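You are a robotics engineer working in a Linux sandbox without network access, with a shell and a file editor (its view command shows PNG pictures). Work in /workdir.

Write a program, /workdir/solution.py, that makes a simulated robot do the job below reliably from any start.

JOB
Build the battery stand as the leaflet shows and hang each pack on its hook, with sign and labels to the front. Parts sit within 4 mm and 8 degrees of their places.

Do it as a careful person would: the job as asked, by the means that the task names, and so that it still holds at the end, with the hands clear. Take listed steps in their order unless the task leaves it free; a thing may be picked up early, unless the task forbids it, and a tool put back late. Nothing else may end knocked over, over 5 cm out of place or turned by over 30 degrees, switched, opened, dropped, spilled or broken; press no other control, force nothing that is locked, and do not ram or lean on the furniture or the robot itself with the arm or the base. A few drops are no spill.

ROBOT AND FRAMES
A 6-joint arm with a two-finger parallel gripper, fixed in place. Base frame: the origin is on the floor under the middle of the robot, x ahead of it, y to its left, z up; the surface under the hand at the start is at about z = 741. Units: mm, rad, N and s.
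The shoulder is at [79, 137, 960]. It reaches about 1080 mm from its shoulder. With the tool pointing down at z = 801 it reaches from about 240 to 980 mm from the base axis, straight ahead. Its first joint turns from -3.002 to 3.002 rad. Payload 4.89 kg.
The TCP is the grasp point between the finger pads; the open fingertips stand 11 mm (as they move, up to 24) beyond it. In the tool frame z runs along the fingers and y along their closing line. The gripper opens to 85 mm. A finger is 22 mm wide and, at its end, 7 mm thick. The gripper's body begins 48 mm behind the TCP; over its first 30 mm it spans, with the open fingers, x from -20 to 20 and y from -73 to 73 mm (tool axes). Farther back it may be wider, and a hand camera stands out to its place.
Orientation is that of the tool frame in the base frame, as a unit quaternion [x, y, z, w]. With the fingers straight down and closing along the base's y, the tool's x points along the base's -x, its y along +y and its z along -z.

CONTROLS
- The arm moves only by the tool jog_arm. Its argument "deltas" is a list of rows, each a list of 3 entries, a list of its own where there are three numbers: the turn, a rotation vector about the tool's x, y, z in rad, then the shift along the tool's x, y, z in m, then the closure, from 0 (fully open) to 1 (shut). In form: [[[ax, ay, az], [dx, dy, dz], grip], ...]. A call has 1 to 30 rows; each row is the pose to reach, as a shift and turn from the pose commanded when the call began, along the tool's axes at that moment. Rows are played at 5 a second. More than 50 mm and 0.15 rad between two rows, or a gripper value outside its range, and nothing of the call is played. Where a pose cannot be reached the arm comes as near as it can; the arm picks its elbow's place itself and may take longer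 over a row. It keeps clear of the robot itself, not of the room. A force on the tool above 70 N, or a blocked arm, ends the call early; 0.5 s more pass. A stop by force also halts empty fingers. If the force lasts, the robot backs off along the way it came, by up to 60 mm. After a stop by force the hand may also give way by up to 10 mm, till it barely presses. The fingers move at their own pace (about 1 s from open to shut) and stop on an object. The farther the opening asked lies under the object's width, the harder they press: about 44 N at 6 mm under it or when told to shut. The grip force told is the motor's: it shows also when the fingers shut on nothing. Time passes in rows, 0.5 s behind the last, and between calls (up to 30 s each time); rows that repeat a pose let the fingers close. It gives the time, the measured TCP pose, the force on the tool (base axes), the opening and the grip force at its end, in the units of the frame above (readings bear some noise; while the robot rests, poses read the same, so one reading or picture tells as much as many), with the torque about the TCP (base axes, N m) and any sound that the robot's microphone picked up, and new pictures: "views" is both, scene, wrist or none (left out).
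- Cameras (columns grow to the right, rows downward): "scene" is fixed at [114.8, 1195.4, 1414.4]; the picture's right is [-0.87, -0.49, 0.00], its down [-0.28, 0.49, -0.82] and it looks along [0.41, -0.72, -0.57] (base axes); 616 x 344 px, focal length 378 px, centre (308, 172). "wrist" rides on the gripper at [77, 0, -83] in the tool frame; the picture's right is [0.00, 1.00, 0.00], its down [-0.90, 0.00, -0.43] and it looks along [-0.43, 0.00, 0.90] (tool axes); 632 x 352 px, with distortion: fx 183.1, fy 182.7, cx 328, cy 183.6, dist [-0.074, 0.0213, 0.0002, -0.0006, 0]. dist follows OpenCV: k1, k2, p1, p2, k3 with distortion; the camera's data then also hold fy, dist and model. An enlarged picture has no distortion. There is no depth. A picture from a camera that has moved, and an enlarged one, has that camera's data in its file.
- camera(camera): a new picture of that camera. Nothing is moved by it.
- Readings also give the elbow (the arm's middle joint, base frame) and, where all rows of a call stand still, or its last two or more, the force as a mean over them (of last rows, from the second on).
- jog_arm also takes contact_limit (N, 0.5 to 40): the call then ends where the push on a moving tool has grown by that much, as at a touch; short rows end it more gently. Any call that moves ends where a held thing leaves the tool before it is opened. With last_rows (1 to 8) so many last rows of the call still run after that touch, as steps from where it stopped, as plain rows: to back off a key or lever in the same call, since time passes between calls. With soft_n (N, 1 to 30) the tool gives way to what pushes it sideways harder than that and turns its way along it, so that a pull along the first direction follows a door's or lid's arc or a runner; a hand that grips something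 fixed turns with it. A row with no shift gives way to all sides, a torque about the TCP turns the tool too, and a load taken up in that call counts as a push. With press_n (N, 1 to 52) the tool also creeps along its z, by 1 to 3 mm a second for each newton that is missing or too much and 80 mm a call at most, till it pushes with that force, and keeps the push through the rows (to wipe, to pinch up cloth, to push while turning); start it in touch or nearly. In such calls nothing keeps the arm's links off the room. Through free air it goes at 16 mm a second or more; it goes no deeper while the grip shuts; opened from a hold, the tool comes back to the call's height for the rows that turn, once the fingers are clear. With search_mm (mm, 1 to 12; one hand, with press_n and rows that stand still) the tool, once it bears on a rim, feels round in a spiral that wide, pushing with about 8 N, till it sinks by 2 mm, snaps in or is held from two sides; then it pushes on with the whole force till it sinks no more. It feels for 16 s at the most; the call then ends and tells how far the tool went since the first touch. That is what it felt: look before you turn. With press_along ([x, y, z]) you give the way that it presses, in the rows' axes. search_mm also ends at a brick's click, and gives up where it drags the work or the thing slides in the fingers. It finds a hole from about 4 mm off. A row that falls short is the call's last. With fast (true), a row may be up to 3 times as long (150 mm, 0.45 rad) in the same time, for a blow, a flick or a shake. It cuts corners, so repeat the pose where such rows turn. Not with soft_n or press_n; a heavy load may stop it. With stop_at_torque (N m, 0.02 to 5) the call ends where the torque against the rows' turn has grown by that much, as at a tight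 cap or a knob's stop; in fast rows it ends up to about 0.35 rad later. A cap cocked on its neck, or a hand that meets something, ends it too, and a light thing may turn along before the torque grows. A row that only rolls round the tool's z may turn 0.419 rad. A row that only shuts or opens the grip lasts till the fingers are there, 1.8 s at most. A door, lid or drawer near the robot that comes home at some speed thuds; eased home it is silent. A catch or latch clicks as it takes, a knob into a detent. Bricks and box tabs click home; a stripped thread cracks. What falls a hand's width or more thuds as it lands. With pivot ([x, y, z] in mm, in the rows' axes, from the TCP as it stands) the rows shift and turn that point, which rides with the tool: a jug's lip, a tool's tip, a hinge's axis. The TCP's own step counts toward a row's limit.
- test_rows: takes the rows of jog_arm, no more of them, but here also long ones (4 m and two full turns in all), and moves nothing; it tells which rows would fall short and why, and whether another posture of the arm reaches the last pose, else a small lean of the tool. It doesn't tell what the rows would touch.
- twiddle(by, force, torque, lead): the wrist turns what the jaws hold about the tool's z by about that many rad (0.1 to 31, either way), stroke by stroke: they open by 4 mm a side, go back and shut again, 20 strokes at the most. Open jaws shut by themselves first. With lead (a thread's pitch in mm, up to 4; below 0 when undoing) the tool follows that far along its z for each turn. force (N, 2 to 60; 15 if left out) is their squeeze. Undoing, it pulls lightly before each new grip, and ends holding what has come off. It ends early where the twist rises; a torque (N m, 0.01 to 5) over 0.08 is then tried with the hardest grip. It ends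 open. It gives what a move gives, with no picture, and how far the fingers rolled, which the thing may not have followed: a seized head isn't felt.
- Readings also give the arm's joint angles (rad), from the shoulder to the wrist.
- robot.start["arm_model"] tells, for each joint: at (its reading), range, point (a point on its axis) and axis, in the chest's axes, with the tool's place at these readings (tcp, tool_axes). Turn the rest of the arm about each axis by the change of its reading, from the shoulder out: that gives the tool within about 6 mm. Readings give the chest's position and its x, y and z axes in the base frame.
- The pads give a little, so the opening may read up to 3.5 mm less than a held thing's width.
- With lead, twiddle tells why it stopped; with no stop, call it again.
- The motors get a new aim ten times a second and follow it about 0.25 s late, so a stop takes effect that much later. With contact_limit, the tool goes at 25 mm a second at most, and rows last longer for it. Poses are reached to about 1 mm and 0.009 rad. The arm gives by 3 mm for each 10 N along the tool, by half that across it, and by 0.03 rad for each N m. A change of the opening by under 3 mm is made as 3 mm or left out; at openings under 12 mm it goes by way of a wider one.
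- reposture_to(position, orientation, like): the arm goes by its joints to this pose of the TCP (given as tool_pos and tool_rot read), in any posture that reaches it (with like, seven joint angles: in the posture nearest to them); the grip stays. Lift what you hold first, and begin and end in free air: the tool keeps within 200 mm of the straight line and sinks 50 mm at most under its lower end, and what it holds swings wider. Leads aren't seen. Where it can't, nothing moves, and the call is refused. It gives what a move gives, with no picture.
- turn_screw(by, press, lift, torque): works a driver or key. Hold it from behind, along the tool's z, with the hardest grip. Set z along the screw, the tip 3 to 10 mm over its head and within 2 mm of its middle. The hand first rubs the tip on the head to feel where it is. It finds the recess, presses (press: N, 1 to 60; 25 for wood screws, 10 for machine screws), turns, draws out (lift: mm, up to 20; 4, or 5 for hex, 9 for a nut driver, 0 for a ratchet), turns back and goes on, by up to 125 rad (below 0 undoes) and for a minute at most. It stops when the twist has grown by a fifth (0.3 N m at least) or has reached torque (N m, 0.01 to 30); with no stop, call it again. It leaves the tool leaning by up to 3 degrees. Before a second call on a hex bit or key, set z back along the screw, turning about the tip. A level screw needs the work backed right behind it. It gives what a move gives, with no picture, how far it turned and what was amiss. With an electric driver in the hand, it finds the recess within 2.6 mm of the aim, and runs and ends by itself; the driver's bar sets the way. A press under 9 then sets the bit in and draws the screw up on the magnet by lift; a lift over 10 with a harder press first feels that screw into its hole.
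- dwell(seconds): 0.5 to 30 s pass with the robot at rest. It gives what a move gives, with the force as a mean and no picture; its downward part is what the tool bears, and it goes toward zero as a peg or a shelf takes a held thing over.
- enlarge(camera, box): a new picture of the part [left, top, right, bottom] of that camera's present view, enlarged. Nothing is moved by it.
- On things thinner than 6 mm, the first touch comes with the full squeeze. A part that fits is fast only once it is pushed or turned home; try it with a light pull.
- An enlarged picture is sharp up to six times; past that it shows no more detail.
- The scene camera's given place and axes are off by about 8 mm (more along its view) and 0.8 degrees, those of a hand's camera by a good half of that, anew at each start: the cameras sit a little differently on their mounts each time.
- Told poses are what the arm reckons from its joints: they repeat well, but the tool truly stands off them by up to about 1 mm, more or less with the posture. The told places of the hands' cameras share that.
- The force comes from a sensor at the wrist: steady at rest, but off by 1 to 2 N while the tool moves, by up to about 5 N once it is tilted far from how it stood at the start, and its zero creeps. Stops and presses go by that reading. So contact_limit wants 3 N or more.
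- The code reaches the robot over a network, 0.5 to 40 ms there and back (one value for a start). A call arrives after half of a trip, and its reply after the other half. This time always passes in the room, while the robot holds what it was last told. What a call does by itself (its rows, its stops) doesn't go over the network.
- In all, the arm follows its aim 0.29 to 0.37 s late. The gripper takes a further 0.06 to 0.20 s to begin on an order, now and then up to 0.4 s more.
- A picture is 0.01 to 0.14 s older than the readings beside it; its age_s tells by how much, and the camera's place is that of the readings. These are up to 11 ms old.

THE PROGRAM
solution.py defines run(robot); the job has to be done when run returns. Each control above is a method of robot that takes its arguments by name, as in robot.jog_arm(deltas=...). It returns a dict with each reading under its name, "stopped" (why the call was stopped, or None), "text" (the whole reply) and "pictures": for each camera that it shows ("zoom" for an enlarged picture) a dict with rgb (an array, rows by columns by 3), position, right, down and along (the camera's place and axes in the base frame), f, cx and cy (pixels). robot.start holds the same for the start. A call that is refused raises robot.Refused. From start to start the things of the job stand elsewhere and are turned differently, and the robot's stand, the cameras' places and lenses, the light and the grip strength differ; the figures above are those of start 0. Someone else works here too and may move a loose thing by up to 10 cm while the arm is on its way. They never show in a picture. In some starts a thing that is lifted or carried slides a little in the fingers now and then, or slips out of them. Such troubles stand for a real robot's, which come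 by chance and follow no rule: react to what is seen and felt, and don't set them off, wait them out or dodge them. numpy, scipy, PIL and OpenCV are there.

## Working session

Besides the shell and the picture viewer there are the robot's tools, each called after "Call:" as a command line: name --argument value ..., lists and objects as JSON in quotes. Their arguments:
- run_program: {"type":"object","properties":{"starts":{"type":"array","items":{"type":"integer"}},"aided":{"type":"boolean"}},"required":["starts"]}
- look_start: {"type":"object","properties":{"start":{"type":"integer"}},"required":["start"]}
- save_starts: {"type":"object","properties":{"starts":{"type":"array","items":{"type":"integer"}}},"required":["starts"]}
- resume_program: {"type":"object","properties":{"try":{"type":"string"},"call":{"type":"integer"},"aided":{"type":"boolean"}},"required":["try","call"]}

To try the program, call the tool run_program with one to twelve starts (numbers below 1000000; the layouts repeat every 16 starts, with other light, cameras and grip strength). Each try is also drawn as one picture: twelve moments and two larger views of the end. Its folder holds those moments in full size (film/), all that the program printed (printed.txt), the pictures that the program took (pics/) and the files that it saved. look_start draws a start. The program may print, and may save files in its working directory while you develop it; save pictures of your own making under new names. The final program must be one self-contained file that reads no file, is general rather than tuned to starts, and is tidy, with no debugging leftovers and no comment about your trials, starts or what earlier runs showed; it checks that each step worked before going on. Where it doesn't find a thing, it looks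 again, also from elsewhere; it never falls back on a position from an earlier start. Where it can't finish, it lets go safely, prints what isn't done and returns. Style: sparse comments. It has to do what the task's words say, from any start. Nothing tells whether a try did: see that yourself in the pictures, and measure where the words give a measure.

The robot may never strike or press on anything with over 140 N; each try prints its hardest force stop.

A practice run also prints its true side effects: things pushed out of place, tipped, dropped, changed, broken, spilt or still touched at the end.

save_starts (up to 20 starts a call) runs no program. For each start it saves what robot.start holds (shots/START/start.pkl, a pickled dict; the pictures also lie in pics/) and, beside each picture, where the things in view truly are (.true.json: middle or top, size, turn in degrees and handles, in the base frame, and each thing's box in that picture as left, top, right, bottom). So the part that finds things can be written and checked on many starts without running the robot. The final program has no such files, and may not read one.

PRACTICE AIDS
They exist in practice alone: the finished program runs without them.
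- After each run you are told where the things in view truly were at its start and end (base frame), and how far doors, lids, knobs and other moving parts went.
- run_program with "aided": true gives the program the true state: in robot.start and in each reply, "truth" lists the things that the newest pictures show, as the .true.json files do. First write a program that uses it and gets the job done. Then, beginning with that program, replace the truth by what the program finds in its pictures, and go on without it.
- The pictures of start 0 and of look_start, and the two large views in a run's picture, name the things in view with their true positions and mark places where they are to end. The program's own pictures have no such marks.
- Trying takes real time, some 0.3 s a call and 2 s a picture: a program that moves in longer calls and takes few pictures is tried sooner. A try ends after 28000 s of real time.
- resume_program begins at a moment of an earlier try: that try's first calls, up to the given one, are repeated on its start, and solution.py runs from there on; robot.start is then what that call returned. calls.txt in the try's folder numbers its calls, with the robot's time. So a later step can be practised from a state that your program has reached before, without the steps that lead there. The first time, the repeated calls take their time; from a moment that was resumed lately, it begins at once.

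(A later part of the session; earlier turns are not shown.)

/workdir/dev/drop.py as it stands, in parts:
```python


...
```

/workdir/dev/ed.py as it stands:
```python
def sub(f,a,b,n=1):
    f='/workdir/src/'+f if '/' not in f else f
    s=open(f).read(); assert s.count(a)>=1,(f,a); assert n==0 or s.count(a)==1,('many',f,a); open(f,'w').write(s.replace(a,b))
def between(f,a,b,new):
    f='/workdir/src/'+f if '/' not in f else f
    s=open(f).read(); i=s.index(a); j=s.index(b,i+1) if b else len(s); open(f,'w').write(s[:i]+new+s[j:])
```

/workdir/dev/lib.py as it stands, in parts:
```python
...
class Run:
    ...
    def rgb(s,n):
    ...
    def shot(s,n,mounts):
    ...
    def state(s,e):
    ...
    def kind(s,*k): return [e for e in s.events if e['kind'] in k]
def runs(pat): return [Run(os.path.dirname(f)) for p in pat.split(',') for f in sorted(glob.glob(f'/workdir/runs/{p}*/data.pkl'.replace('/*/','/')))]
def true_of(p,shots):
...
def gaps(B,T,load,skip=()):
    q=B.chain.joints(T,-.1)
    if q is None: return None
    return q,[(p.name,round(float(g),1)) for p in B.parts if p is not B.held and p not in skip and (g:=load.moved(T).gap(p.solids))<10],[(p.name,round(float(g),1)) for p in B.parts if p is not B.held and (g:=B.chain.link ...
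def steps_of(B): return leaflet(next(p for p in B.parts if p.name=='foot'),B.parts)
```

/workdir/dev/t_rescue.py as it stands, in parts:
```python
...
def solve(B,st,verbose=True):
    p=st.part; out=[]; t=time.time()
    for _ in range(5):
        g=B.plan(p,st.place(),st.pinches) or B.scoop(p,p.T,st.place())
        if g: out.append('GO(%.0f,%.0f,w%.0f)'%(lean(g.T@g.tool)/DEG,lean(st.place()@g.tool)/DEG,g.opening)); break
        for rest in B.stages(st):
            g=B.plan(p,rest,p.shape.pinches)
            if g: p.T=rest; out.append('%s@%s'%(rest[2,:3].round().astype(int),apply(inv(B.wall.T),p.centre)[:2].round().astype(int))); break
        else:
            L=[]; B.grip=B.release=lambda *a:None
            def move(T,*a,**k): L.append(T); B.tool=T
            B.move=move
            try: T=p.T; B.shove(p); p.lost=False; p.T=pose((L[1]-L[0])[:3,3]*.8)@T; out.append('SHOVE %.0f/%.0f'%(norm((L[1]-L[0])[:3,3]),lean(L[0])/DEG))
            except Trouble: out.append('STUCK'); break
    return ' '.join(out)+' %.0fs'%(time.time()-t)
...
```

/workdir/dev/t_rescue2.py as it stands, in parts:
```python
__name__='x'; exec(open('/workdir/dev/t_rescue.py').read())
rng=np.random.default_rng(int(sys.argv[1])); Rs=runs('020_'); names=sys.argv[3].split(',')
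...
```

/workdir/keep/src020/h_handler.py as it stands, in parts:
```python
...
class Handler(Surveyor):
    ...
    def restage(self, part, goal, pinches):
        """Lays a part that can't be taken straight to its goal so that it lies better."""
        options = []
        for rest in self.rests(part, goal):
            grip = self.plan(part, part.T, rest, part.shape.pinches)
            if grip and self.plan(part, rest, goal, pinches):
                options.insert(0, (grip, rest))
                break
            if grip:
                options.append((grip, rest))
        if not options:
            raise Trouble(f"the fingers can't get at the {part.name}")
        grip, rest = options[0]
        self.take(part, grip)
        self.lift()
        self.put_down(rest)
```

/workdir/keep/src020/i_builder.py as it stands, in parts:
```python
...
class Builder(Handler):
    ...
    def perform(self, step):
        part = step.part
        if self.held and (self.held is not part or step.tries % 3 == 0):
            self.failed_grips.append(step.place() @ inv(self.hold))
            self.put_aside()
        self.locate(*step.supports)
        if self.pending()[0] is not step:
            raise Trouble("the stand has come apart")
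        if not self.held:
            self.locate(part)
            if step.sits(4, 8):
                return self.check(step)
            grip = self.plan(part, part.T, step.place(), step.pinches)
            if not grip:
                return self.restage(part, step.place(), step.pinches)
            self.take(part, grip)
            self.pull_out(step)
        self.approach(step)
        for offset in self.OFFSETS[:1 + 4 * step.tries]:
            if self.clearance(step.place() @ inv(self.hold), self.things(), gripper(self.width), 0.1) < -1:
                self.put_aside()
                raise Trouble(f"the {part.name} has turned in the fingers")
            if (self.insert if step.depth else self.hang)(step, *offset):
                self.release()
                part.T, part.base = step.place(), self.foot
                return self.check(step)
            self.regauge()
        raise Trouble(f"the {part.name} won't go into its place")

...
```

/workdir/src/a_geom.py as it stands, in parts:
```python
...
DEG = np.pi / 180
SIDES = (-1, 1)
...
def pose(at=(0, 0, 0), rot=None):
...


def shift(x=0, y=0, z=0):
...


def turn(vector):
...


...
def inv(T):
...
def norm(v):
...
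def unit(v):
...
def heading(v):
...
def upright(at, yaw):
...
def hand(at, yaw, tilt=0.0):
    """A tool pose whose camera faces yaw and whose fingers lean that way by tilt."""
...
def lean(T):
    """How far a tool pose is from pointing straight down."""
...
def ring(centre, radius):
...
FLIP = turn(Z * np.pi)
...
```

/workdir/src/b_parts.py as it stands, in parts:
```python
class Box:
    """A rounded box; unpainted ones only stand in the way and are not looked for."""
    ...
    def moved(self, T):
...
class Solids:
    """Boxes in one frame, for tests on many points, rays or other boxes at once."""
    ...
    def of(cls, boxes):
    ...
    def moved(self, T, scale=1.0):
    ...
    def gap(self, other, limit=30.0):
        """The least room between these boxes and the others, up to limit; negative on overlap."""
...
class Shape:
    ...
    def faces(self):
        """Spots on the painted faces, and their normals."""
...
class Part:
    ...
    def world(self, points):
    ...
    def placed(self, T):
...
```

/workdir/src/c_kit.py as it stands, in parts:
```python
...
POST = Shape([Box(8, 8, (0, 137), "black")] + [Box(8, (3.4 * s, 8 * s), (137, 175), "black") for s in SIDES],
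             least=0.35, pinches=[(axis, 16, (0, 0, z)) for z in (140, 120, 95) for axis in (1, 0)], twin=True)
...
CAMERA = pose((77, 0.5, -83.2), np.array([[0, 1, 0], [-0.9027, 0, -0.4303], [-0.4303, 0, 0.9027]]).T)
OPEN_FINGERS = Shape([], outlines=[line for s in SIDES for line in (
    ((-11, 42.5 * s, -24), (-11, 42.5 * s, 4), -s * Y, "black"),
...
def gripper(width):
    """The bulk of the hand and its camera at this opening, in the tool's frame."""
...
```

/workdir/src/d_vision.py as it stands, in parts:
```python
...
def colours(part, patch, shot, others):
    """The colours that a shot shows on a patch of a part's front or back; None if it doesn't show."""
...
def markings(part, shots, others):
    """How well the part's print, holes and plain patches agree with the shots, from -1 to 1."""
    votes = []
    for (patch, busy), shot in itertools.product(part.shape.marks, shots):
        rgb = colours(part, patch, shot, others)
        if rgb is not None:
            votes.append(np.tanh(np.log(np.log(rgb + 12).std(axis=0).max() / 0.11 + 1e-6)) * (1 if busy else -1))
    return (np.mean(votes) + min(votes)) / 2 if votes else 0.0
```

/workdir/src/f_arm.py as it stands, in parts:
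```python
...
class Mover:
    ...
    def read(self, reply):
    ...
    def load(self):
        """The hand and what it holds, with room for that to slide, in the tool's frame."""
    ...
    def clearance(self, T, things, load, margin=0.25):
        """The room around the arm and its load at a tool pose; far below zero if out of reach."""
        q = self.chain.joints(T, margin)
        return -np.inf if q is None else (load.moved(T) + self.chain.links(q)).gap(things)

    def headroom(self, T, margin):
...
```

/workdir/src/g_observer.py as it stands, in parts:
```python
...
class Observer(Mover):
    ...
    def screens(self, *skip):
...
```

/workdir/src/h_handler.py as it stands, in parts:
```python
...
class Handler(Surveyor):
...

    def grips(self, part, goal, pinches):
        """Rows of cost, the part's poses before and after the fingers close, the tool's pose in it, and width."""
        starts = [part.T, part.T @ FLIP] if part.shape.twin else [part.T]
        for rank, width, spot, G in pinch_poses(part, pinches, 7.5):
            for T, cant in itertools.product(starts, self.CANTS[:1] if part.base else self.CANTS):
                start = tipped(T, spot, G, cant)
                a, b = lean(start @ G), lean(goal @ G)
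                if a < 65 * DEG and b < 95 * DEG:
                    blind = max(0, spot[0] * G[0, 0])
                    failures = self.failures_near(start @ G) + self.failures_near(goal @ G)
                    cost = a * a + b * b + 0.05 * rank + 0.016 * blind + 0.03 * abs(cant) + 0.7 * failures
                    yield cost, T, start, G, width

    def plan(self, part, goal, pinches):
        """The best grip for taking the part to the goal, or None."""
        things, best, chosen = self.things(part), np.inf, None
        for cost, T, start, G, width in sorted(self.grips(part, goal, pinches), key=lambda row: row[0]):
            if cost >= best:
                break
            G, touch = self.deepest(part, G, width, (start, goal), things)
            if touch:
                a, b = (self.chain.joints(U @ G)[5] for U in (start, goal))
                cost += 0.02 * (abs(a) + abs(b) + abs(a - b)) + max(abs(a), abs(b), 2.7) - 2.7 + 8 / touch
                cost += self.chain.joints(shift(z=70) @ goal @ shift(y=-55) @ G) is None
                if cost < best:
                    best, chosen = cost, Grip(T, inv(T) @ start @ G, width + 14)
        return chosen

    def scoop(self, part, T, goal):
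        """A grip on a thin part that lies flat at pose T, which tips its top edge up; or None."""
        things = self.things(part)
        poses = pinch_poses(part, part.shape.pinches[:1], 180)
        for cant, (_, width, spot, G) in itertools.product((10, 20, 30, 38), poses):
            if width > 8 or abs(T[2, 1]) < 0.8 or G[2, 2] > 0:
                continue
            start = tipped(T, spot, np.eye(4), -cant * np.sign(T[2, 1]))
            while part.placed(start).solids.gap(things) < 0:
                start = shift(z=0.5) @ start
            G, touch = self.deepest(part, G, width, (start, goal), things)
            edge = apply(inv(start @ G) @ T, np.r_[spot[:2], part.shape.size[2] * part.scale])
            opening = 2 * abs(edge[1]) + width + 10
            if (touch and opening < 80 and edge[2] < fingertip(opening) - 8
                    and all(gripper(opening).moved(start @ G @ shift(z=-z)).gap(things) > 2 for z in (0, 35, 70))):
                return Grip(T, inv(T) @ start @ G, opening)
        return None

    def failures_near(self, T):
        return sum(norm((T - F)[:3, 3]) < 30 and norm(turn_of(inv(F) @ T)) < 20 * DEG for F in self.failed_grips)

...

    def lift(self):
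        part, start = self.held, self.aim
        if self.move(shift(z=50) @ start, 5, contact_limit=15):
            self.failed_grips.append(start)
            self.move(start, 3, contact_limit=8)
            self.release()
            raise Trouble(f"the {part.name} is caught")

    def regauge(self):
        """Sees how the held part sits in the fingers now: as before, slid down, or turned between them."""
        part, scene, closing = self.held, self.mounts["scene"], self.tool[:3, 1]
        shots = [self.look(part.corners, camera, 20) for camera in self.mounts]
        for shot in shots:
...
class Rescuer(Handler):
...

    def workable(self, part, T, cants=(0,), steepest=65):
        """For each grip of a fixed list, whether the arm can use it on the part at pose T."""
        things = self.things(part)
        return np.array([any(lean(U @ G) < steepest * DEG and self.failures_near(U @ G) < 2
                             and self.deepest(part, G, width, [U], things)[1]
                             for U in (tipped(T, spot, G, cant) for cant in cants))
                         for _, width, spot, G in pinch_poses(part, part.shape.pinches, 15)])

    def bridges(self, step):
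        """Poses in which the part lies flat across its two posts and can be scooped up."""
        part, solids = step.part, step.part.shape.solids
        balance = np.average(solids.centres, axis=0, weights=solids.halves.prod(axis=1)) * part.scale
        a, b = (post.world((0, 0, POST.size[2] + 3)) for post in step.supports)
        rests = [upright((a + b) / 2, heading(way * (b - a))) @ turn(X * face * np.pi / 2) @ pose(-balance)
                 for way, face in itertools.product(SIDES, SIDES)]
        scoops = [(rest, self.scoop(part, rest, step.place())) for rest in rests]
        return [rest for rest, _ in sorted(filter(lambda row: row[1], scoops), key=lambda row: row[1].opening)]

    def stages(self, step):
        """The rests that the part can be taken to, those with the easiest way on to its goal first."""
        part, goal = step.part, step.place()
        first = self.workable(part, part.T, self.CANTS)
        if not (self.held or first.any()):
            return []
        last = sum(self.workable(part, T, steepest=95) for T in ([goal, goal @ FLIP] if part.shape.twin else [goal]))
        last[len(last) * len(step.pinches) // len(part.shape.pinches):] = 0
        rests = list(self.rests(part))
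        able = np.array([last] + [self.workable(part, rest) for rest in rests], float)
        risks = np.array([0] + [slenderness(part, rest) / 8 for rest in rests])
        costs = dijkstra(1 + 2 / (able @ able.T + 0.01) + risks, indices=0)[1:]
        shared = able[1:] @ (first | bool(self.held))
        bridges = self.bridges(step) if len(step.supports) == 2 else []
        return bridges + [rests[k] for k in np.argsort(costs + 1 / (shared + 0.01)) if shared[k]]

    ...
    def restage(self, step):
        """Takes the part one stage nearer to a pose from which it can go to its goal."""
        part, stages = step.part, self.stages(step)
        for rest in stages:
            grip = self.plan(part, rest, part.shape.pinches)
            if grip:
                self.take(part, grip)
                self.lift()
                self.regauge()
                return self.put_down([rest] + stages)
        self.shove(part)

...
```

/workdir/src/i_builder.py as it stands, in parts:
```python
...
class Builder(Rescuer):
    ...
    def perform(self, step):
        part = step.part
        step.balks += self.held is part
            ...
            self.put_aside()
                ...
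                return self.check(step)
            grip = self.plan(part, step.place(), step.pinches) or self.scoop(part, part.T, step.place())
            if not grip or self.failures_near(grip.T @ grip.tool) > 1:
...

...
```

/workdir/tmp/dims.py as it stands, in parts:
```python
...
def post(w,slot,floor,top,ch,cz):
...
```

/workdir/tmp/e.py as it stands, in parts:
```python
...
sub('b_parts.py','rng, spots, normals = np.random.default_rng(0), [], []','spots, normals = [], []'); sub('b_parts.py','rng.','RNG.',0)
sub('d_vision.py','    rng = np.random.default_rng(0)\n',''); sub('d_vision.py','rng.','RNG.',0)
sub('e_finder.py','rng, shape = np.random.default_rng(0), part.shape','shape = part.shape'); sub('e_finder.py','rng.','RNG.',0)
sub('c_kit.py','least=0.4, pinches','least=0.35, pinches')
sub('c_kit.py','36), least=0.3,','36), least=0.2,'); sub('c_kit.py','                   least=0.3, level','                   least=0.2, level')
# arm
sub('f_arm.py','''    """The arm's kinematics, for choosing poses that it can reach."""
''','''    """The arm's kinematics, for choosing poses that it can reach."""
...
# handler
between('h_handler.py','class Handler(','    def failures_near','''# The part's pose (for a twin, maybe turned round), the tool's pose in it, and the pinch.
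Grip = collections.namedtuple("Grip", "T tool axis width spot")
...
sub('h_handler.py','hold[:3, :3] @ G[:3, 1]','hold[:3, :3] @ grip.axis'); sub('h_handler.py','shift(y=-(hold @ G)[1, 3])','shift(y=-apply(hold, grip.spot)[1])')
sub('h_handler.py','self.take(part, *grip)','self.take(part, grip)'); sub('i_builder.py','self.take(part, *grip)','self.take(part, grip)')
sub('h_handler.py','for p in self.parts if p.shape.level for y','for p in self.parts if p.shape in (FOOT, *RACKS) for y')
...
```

View /workdir/tmp/a.png

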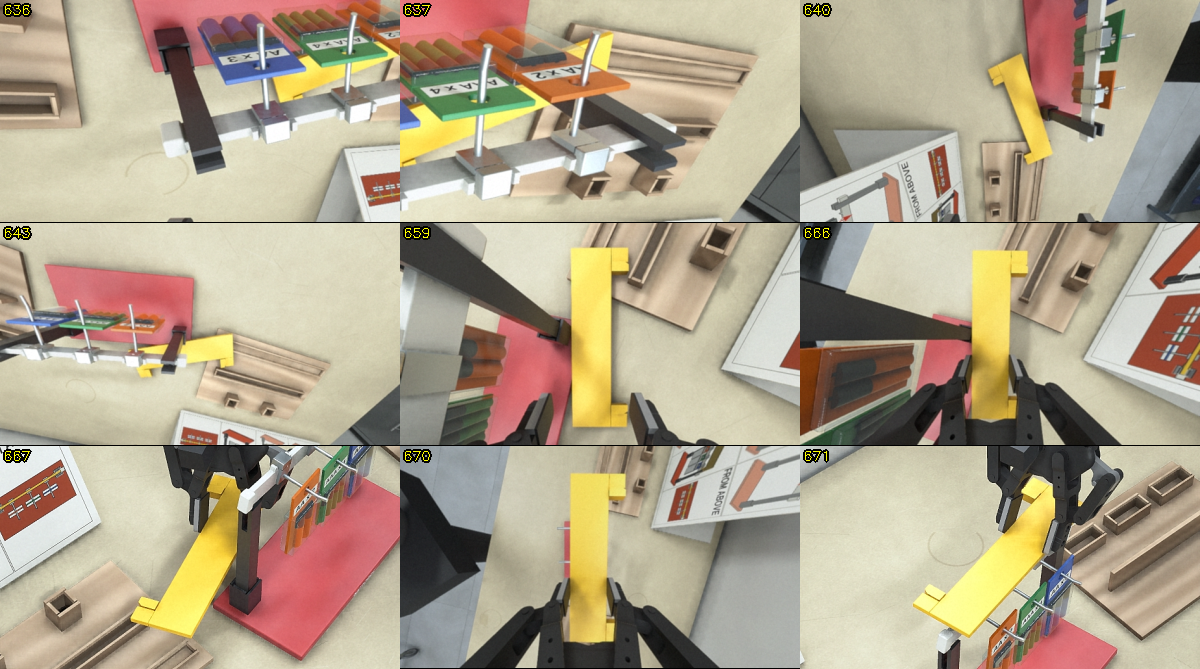

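```bash
cd /workdir && export OMP_NUM_THREADS=1 && python3 - <<'E'
exec(open('/workdir/dev/ed.py').read())
H='h_handler.py'
between(H,'    def scoop','    def failures_near','')
sub(H,'if a < 65 * DEG and b < 95 * DEG:','if a < (95 if width < 8 else 65) * DEG and b < 65 * DEG:')
between(H,'    def bridges','    def stages','''    def bridges(self, step):
        """Poses in which the part lies flat across its two posts, so that it can be taken by its faces."""
        part, solids = step.part, step.part.shape.solids
        balance = np.average(solids.centres, axis=0, weights=solids.halves.prod(axis=1)) * part.scale
        a, b = (post.world((0, 0, POST.size[2] + 3)) for post in step.supports)
        rests = [upright((a + b) / 2, heading(way * (b - a))) @ turn(X * face * np.pi / 2) @ pose(-balance)
                 for way, face in itertools.product(SIDES, SIDES)]
        return [rest for rest in rests if self.plan(part, rest, step.place(), step.pinches)]

''')
sub(H,'def grips(self, part, goal, pinches):','def grips(self, part, origin, goal, pinches):')
sub(H,'starts = [part.T, part.T @ FLIP] if part.shape.twin else [part.T]','starts = [origin, origin @ FLIP] if part.shape.twin else [origin]')
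sub(H,'''def plan(self, part, goal, pinches):
        """The best grip for taking the part to the goal, or None."""''','''def plan(self, part, origin, goal, pinches):
        """The best grip for taking the part from one pose to another, or None."""''')
sub(H,'self.grips(part, goal, pinches)','self.grips(part, origin, goal, pinches)')
sub(H,'self.plan(part, rest, part.shape.pinches)','self.plan(part, part.T, rest, part.shape.pinches)')
sub(H,'def workable(self, part, T, cants=(0,), steepest=65):','def workable(self, part, T, cants=(0,)):')
sub(H,'< steepest * DEG','< 65 * DEG')
sub(H,', steepest=95)',')')
sub('i_builder.py','self.plan(part, step.place(), step.pinches) or self.scoop(part, part.T, step.place())','self.plan(part, part.T, step.place(), step.pinches)')
between(H,'    def lift','            self.failed_grips.append(start)','''    def lift(self):
        """Raises the held part: straight up, or at a slant if something stands over it or the hand."""
        part, start, things = self.held, self.aim, self.things(self.table)
        bulk = gripper(self.width).moved(start)

        def room(way):
            steps = [pose(far * way) for far in range(10, 51, 10)]
            return min(min(bulk.moved(D).gap(things), part.solids.moved(D).gap(things) + 6, 3) for D in steps)

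        ways = [Z] if part.base else [Z, -start[:3, 2], *unit(ring(2 * Z, 1)), *unit(ring(Z, 2))]
        if self.move(pose(50 * max(ways, key=room)) @ start, 5, contact_limit=15):
''')
sub('f_arm.py','''        return -np.inf if q is None else (load.moved(T) + self.chain.links(q)).gap(things)
''','''        if q is None:
            return -np.inf
        links = self.chain.links(q)
        forearm = Solids(links.frames[0], links.halves[0])
        return min((load.moved(T) + links).gap(things), OPEN_HAND.moved(T).gap(forearm))
''')
sub('c_kit.py','OPEN_FINGERS = ','OPEN_HAND = Solids.of([Box(20, 78, (-90, 25)), Box((-56, 108), 24, (-130, -70))])\nOPEN_FINGERS = ')
sub('d_vision.py','''            votes.append(np.tanh(np.log(np.log(rgb + 12).std(axis=0).max() / 0.11 + 1e-6)) * (1 if busy else -1))
''','''            unrest = rgb.std(axis=0).max() / (rgb.mean(axis=0).max() + 12)
            votes.append(np.tanh(np.log(unrest / 0.075 + 1e-6)) * (1 if busy else -1))
''')
T='/workdir/dev/t_rescue.py'
sub(T,"g=B.plan(p,st.place(),st.pinches) or B.scoop(p,p.T,st.place())","g=B.plan(p,p.T,st.place(),st.pinches)")
sub(T,"B.plan(p,rest,","B.plan(p,p.T,rest,")
E
grep -n "def ring" -A5 src/a_geom.py
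cat > dev/t_bridge.py <<'E'
exec(open('/workdir/dev/lib.py').read())
for R in runs(sys.argv[1]):
    for name in ('bar','sign'):
        es=[e for e in R.kind('regauge') if name in e['parts'][e['index']][0]]
        if not es: continue
        B=R.state(es[0]); p=B.held; B.held=None; st=[s for s in steps_of(B) if s.part is p][0]; t=time.time()
        print(R.name,name,[(int(lean(g.T@g.tool)/DEG),int(lean(st.place()@g.tool)/DEG)) for r in B.bridges(st) if r[2,1]>0 for g in [B.plan(p,r,st.place(),st.pinches)]],'%.1f'%(time.time()-t),end=' | ')
    print()
E
python3 dev/t_bridge.py 020_ & python3 dev/t_bridge.py 024_ > /tmp/o2; wait; cat /tmp/o2
```

```text
100:def ring(centre, radius):
101-    return centre + radius * np.array([direction(a * DEG, 90 * DEG) for a in range(0, 360, 30)])
102-
103-
104-FLIP = turn(Z * np.pi)
105-QUARTER_TURNS = sorted((pose(rot=R.round()) for R in Rotation.create_group("O").as_matrix()),
020/0 bar [(77, 32), (76, 14)] 4.6 | 020/0 sign [(77, 39), (76, 19)] 3.9 | 
020/1 bar [(76, 13)] 6.7 | 020/1 sign [(76, 12)] 3.6 | 
020/11 bar [(76, 32), (76, 12)] 4.5 | 020/11 sign [(76, 32), (76, 12)] 3.0 | 
020/13 bar [(76, 19), (77, 13)] 2.9 | 020/13 sign [(76, 19), (77, 14)] 2.1 | 
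020/2 bar [(76, 53), (76, 14)] 6.3 | 020/2 sign [(77, 53), (76, 14)] 3.8 | 
020/27 bar [(76, 32), (76, 12)] 4.5 | 020/27 sign [(76, 32), (76, 12)] 3.0 | 
020/3 bar [(76, 53), (76, 14)] 6.3 | 020/3 sign [(77, 53), (76, 14)] 4.2 | 
020/5 bar [(76, 14), (76, 25)] 3.2 | 020/5 sign [(77, 14), (76, 25)] 1.8 | 
020/6 bar [(76, 25), (76, 12)] 3.3 | 020/6 sign [(76, 25), (76, 12)] 2.3 | 
020/7 bar [(76, 19)] 5.0 | 020/7 sign [(76, 19)] 3.2 | 
020/8 bar [(76, 13), (76, 19)] 2.8 | 020/8 sign [(76, 12), (76, 19)] 1.9 | 
020/9 bar [(76, 32), (77, 46)] 6.0 | 020/9 sign [(76, 32), (76, 46)] 3.1 | 
024/12 bar [(76, 13), (76, 13)] 3.4 | 024/12 sign [(76, 12), (76, 14)] 2.0 | 
024/14 bar [(76, 14), (76, 14)] 2.8 | 024/14 sign [(76, 14), (76, 14)] 2.6 | 
024/15 bar [(76, 14), (77, 32)] 4.6 | 024/15 sign [(76, 14), (77, 39)] 3.6 | 
024/16 bar [(77, 32), (76, 14)] 4.6 | 024/16 sign [(77, 39), (76, 19)] 4.1 | 
024/17 bar [(76, 12)] 6.3 | 024/17 sign [(76, 12)] 3.3 | 
024/18 bar [(76, 53), (76, 14)] 6.3 | 024/18 sign [(77, 53), (76, 14)] 3.8 | 
024/19 bar [(76, 53), (76, 14)] 6.3 | 024/19 sign [(77, 53), (76, 19)] 4.0 | 
024/20 bar [(76, 12), (76, 39)] 5.1 | 
024/23 bar [(76, 19)] 4.8 | 024/23 sign [(76, 19)] 3.1 | 
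024/25 bar [(77, 32), (77, 46)] 5.9 | 024/25 sign [(76, 32), (76, 46)] 3.1 | 
024/26 bar [(76, 14), (77, 46)] 4.2 | 024/26 sign [(76, 14), (77, 46)] 2.8 | 
```

```bash
cd /workdir && export OMP_NUM_THREADS=1 && python3 - <<'E'
exec(open('/workdir/dev/ed.py').read())
H='h_handler.py'
sub(H,'''        return [rest for rest in rests if self.plan(part, rest, step.place(), step.pinches)]
''','''        grips = [(rest, self.plan(part, rest, step.place(), step.pinches)) for rest in rests]
        return [rest for rest, _ in sorted((row for row in grips if row[1]), key=lambda row: lean(row[1].tool))]
''')
E
cat > /tmp/t2.py <<'E'
exec(open('/workdir/dev/lib.py').read())
A=[];S=[]
for R in runs(sys.argv[1]):
    for e in R.kind('measure'):
        for i,ns,T in zip(e['index'],e.get('shots',[]),e.get('after',[])):
            n=e['parts'][i][0]
            if not('pack' in n or n=='sign') or (n!='sign' and np.allclose(T,e['parts'][i][1])): continue
            B=R.state(e); p=B.parts[i]; shots=[B.shot(k) for k in ns]; m=shift(z=46*p.scale)
            t=true_of(p.placed(T),shots)
            if t is None or norm(p.placed(T).centre-t['centre'])>5: continue
            v=np.array([markings(p.placed(T@m@np.diag(d)@inv(m)),shots,B.screens(p)) for d in ((1,1,1,1),(-1,-1,1,1),(1,-1,-1,1),(-1,1,-1,1))])
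            A.append((n=='sign',*v))
            if v[0]<.3 or v[0]-v[1:2 if n=='sign' else 4].max()<.3: print(R.name,e['call'],p.name[:3],T[2,:3].round(),v)
A=np.array(A)
for k in (0,1): print(np.percentile(A[A[:,0]==k][:,1:],[0,2,50,90,98,100],axis=0).T)
E
python3 /tmp/t2.py 020_,021_ > /tmp/o1 & python3 /tmp/t2.py 023_,024_ | tail -40; wait; cat /tmp/o1
```

```text
023/0 661 sig [-0.  1. -0.] [ 0.26 -0.37 -0.39  0.27]
023/1 1154 sig [ 1. -0.  0.] [-0.9   0.9   0.92 -0.92]
023/11 741 ora [0. 0. 1.] [ 0.6  -0.25 -0.17  0.41]
023/5 760 ora [0. 0. 1.] [ 0.63 -0.21 -0.11  0.33]
023/6 444 ora [-0. -1. -0.] [-0.08 -0.29 -0.01 -0.  ]
023/6 455 ora [-0. -1. -0.] [-0.09 -0.27  0.55 -0.16]
023/6 936 ora [-0.  0.  1.] [ 0.67 -0.24 -0.14  0.38]
024/12 608 sig [0. 0. 1.] [-0.91  0.85  0.85 -0.91]
024/12 632 sig [0. 0. 1.] [-0.89  0.82  0.5  -0.68]
024/12 732 ora [0. 0. 1.] [ 0.6  -0.23 -0.08  0.42]
024/17 622 blu [-0.  0.  1.] [ 0.3  -0.19 -0.52 -0.33]
024/18 657 sig [ 0. -1. -0.] [-0.35 -0.09 -0.09 -0.34]
024/18 711 sig [0. 0. 1.] [-0.85  0.85  0.86 -0.86]
024/18 732 sig [0. 0. 1.] [-0.63  0.51  0.52 -0.63]
024/18 738 sig [0. 0. 1.] [-0.93  0.93  0.93 -0.93]
024/18 777 sig [0. 0. 1.] [-0.65  0.53  0.57 -0.65]
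[[-0.09  0.44  0.74  0.86  0.89  0.9 ]
 [-0.29 -0.26 -0.19 -0.15 -0.12 -0.07]
 [-0.64 -0.57 -0.37 -0.19 -0.11  0.55]
 [-0.47 -0.42 -0.27 -0.03  0.32  0.42]]
[[-0.93 -0.91  0.88  0.91  0.92  0.93]
 [-0.93 -0.93 -0.9  -0.35  0.87  0.93]
 [-0.94 -0.93 -0.91 -0.35  0.88  0.93]
 [-0.93 -0.92  0.89  0.92  0.92  0.94]]
020/11 573 ora [-0.  0.  1.] [ 0.54 -0.24 -0.17  0.41]
020/27 635 ora [-0.  0.  1.] [ 0.43 -0.21 -0.18  0.35]
020/5 556 ora [-0.  0.  1.] [ 0.55 -0.23 -0.12  0.32]
021/46 640 ora [0. 0. 1.] [ 0.64 -0.21 -0.18  0.41]
021/54 605 ora [-0.  0.  1.] [ 0.67 -0.17 -0.13  0.4 ]
021/55 610 ora [-0.  0.  1.] [ 0.65 -0.19 -0.16  0.39]
[[ 0.41  0.45  0.72  0.86  0.89  0.9 ]
 [-0.25 -0.25 -0.2  -0.16 -0.13 -0.11]
 [-0.59 -0.56 -0.38 -0.2  -0.12 -0.11]
 [-0.46 -0.43 -0.27 -0.02  0.39  0.41]]
[[ 0.8   0.81  0.89  0.92  0.93  0.93]
 [-0.94 -0.93 -0.91 -0.89 -0.87 -0.86]
 [-0.94 -0.94 -0.91 -0.89 -0.87 -0.85]
 [ 0.79  0.81  0.9   0.93  0.94  0.94]]
```

```bash
cd /workdir && export OMP_NUM_THREADS=1 && cat > /tmp/t3.py <<'E'
exec(open('/workdir/dev/lib.py').read())
D=collections.defaultdict(list)
def feats(rgb):
    m=rgb.mean(axis=0).max()+12
    return [rgb.std(axis=0).max()/m,(rgb[27:]-rgb[:-27]).std(axis=0).max()/m,(rgb[9:]-rgb[:-9]).std(axis=0).max()/m,(rgb[27:]-rgb[:-27]).std(axis=0).mean()/m]
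for R in runs(sys.argv[1]):
    for e in R.kind('measure'):
        for i,ns,T in zip(e['index'],e.get('shots',[]),e.get('after',[])):
            n=e['parts'][i][0]
            if not('pack' in n or n=='sign') or (n!='sign' and np.allclose(T,e['parts'][i][1])) or (R.name=='023/6' and 440<e['call']<460): continue
            B=R.state(e); p=B.parts[i]; shots=[B.shot(k) for k in ns]
            t=true_of(p.placed(T),shots)
            if t is None or norm(p.placed(T).centre-t['centre'])>5: continue
            if n=='sign' and ((R.name,e['call']) in (('023/1',1154),('024/12',608),('024/12',632)) or R.name=='024/18' and e['call']>650): T=T@FLIP
            for k,(patch,busy) in enumerate(p.shape.marks):
                for s in shots:
                    rgb=colours(p.placed(T),patch,s,B.screens(p))
                    if rgb is not None: D[n[-4:],k%4 if n!='sign' else 0,busy].append(feats(rgb))
np.set_printoptions(precision=3)
for k in sorted(D): print(k,len(D[k]),*np.percentile(D[k],[0,3,50,97,100],axis=0).T)
E
python3 /tmp/t3.py 020_,021_ > /tmp/o1 & python3 /tmp/t3.py 023_,024_ | tail -40; wait; cat /tmp/o1
```

```text
('pack', 0, True) 371 [0.161 0.187 0.238 0.296 0.324] [0.227 0.276 0.361 0.44  0.494] [0.179 0.218 0.296 0.368 0.42 ] [0.222 0.263 0.343 0.421 0.484]
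('pack', 1, True) 371 [0.064 0.095 0.183 0.386 0.522] [0.082 0.122 0.205 0.352 0.574] [0.031 0.049 0.099 0.189 0.395] [0.065 0.092 0.168 0.292 0.467]
('pack', 2, False) 371 [0.003 0.005 0.009 0.018 0.023] [0.003 0.003 0.006 0.015 0.021] [0.001 0.002 0.003 0.01  0.014] [0.002 0.003 0.005 0.014 0.02 ]
('pack', 3, False) 371 [0.003 0.004 0.008 0.018 0.024] [0.002 0.003 0.006 0.015 0.019] [0.001 0.002 0.003 0.01  0.012] [0.002 0.003 0.005 0.014 0.018]
('sign', 0, False) 36 [0.013 0.014 0.028 0.061 0.103] [0.006 0.007 0.017 0.034 0.039] [0.004 0.004 0.009 0.015 0.015] [0.005 0.006 0.012 0.018 0.023]
('sign', 0, True) 120 [0.199 0.231 0.334 0.407 0.426] [0.182 0.25  0.34  0.401 0.44 ] [0.177 0.263 0.391 0.504 0.516] [0.116 0.172 0.232 0.277 0.3  ]
('pack', 0, True) 351 [0.15  0.177 0.24  0.289 0.318] [0.219 0.268 0.358 0.435 0.478] [0.175 0.203 0.301 0.36  0.397] [0.21  0.254 0.346 0.419 0.461]
('pack', 1, True) 352 [0.079 0.093 0.166 0.378 0.437] [0.081 0.118 0.192 0.298 0.364] [0.03  0.048 0.096 0.176 0.212] [0.063 0.091 0.154 0.255 0.32 ]
('pack', 2, False) 356 [0.003 0.005 0.009 0.019 0.032] [0.002 0.003 0.006 0.012 0.016] [0.001 0.002 0.004 0.007 0.012] [0.002 0.003 0.006 0.011 0.015]
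('pack', 3, False) 347 [0.003 0.004 0.008 0.024 0.041] [0.003 0.003 0.006 0.011 0.015] [0.002 0.002 0.004 0.007 0.012] [0.002 0.003 0.006 0.011 0.014]
('sign', 0, True) 111 [0.211 0.23  0.34  0.414 0.43 ] [0.214 0.249 0.353 0.416 0.419] [0.23  0.266 0.407 0.508 0.534] [0.152 0.174 0.245 0.282 0.293]
```

```bash
cd /workdir && export OMP_NUM_THREADS=1 && python3 - <<'E'
exec(open('/workdir/dev/ed.py').read())
sub('d_vision.py','''            unrest = rgb.std(axis=0).max() / (rgb.mean(axis=0).max() + 12)
            votes.append(np.tanh(np.log(unrest / 0.075 + 1e-6))''','''            # Differences between near samples, which a sheen or a soft shadow hardly changes.
            unrest = (rgb[27:] - rgb[:-27]).std(axis=0).mean() / (rgb.mean(axis=0).max() + 12)
            votes.append(np.tanh(np.log(unrest / 0.055 + 1e-6))''')
E
python3 /tmp/t2.py 023_,024_ | tail -30 & python3 dev/t_rescue2.py 5 6 bar,sign,pack > /tmp/o1; wait; cat /tmp/o1; sed -i 's/^SEED=1/SEED=2/' dev/drop.py; cat src/*.py dev/log.py dev/drop.py > solution.py && python3 -c "import solution"
```

```text
023/1 1154 sig [ 1. -0.  0.] [-0.89  0.89  0.93 -0.93]
023/6 444 ora [-0. -1. -0.] [-0.05 -0.45  0.22 -0.03]
023/6 455 ora [-0. -1. -0.] [-0.03 -0.42  0.9  -0.26]
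024/12 608 sig [0. 0. 1.] [-0.98  0.98  0.98 -0.98]
024/12 632 sig [0. 0. 1.] [-0.94  0.94  0.88 -0.93]
024/18 657 sig [ 0. -1. -0.] [-0.88  0.87  0.87 -0.88]
024/18 711 sig [0. 0. 1.] [-0.91  0.91  0.91 -0.91]
024/18 732 sig [0. 0. 1.] [-0.8   0.8   0.81 -0.82]
024/18 738 sig [0. 0. 1.] [-0.91  0.91  0.9  -0.9 ]
024/18 777 sig [0. 0. 1.] [-0.85  0.82  0.83 -0.85]
[[-0.05  0.62  0.84  0.91  0.93  0.93]
 [-0.45 -0.3  -0.26 -0.23 -0.23 -0.2 ]
 [-0.58 -0.5  -0.33 -0.22 -0.13  0.9 ]
 [-0.42 -0.29 -0.08  0.14  0.23  0.3 ]]
[[-0.98 -0.92  0.89  0.92  0.92  0.93]
 [-0.93 -0.93 -0.9  -0.76  0.92  0.98]
 [-0.95 -0.93 -0.91 -0.78  0.92  0.98]
 [-0.98 -0.93  0.89  0.92  0.93  0.94]]
020/6 cross bar [0 1 0] z14 [132. 284.] -> [ 0 -1  0]@[-23 -69] GO(77,13,w20) 10s
020/7 sign [0 1 0] z11 [ 43. -21.] -> [0 1 0]@[-61 -32] GO(77,20,w20) 13s
020/9 green pack [0 1 0] z0 [ 84. 108.] -> [0 0 1]@[ 284 -223] GO(0,0,w17) 16s
020/3 cross bar [0 1 0] z12 [ 72. -20.] -> [ 0 -1  0]@[   5 -108] GO(77,15,w20) 17s
020/6 sign [0 1 0] z14 [ 76. 178.] -> [0 1 0]@[-29 -72] GO(77,13,w20) 10s
020/3 orange pack [ 0 -1  0] z12 [-93. -69.] -> [ 0 -1  0]@[-473 -203] [0 0 1]@[ 284 -223] GO(0,0,w17) 31s
```

```bash
cd /workdir && ls && wc -l src/*.py dev/*.py solution.py && tail -5 dev/drop.py && ls -d */ | head -50
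```

```text
dev
keep
old
pics
runs
shots
solution.py
src
start0
tmp
   106 src/a_geom.py
   158 src/b_parts.py
    94 src/c_kit.py
   225 src/d_vision.py
   138 src/e_finder.py
   236 src/f_arm.py
   227 src/g_observer.py
   133 src/g_survey.py
   310 src/h_handler.py
   219 src/i_builder.py
    36 dev/base0.py
    37 dev/collect.py
    40 dev/collect2.py
    62 dev/collect3.py
    18 dev/drop.py
     6 dev/ed.py
   103 dev/lib.py
    98 dev/log.py
    16 dev/mont.py
    19 dev/phantom.py
   195 dev/proto.py
   213 dev/survey.py
    12 dev/t_alike.py
     8 dev/t_bridge.py
    29 dev/t_col.py
    12 dev/t_conf.py
    11 dev/t_ex1.py
    16 dev/t_exam.py
    21 dev/t_exam2.py
    18 dev/t_find.py
     9 dev/t_leaf.py
    16 dev/t_pres.py
     9 dev/t_pres2.py
     9 dev/t_pres3.py
    36 dev/t_regauge.py
    21 dev/t_rescue.py
    14 dev/t_rescue2.py
    14 dev/t_spot.py
    23 dev/t_survey.py
    13 dev/tab.py
    13 dev/tile.py
  1962 solution.py
  4955 total
                s.say('DROP',p.name,apply(inv(s.foot.T),p.centre)); s.held=None; p.lost=True
                s.grip(s.width+8); s.play([s.aim]*3); s.grip(0)
                raise Trouble(f"the {p.name} slipped out of the fingers")
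        super().go(B,route)
SEED=2; NDROP=2; W=[.01,.01,9,.01,.01,.01,.01,.01,.01,9]
dev/
keep/
old/
pics/
runs/
shots/
src/
start0/
tmp/
```

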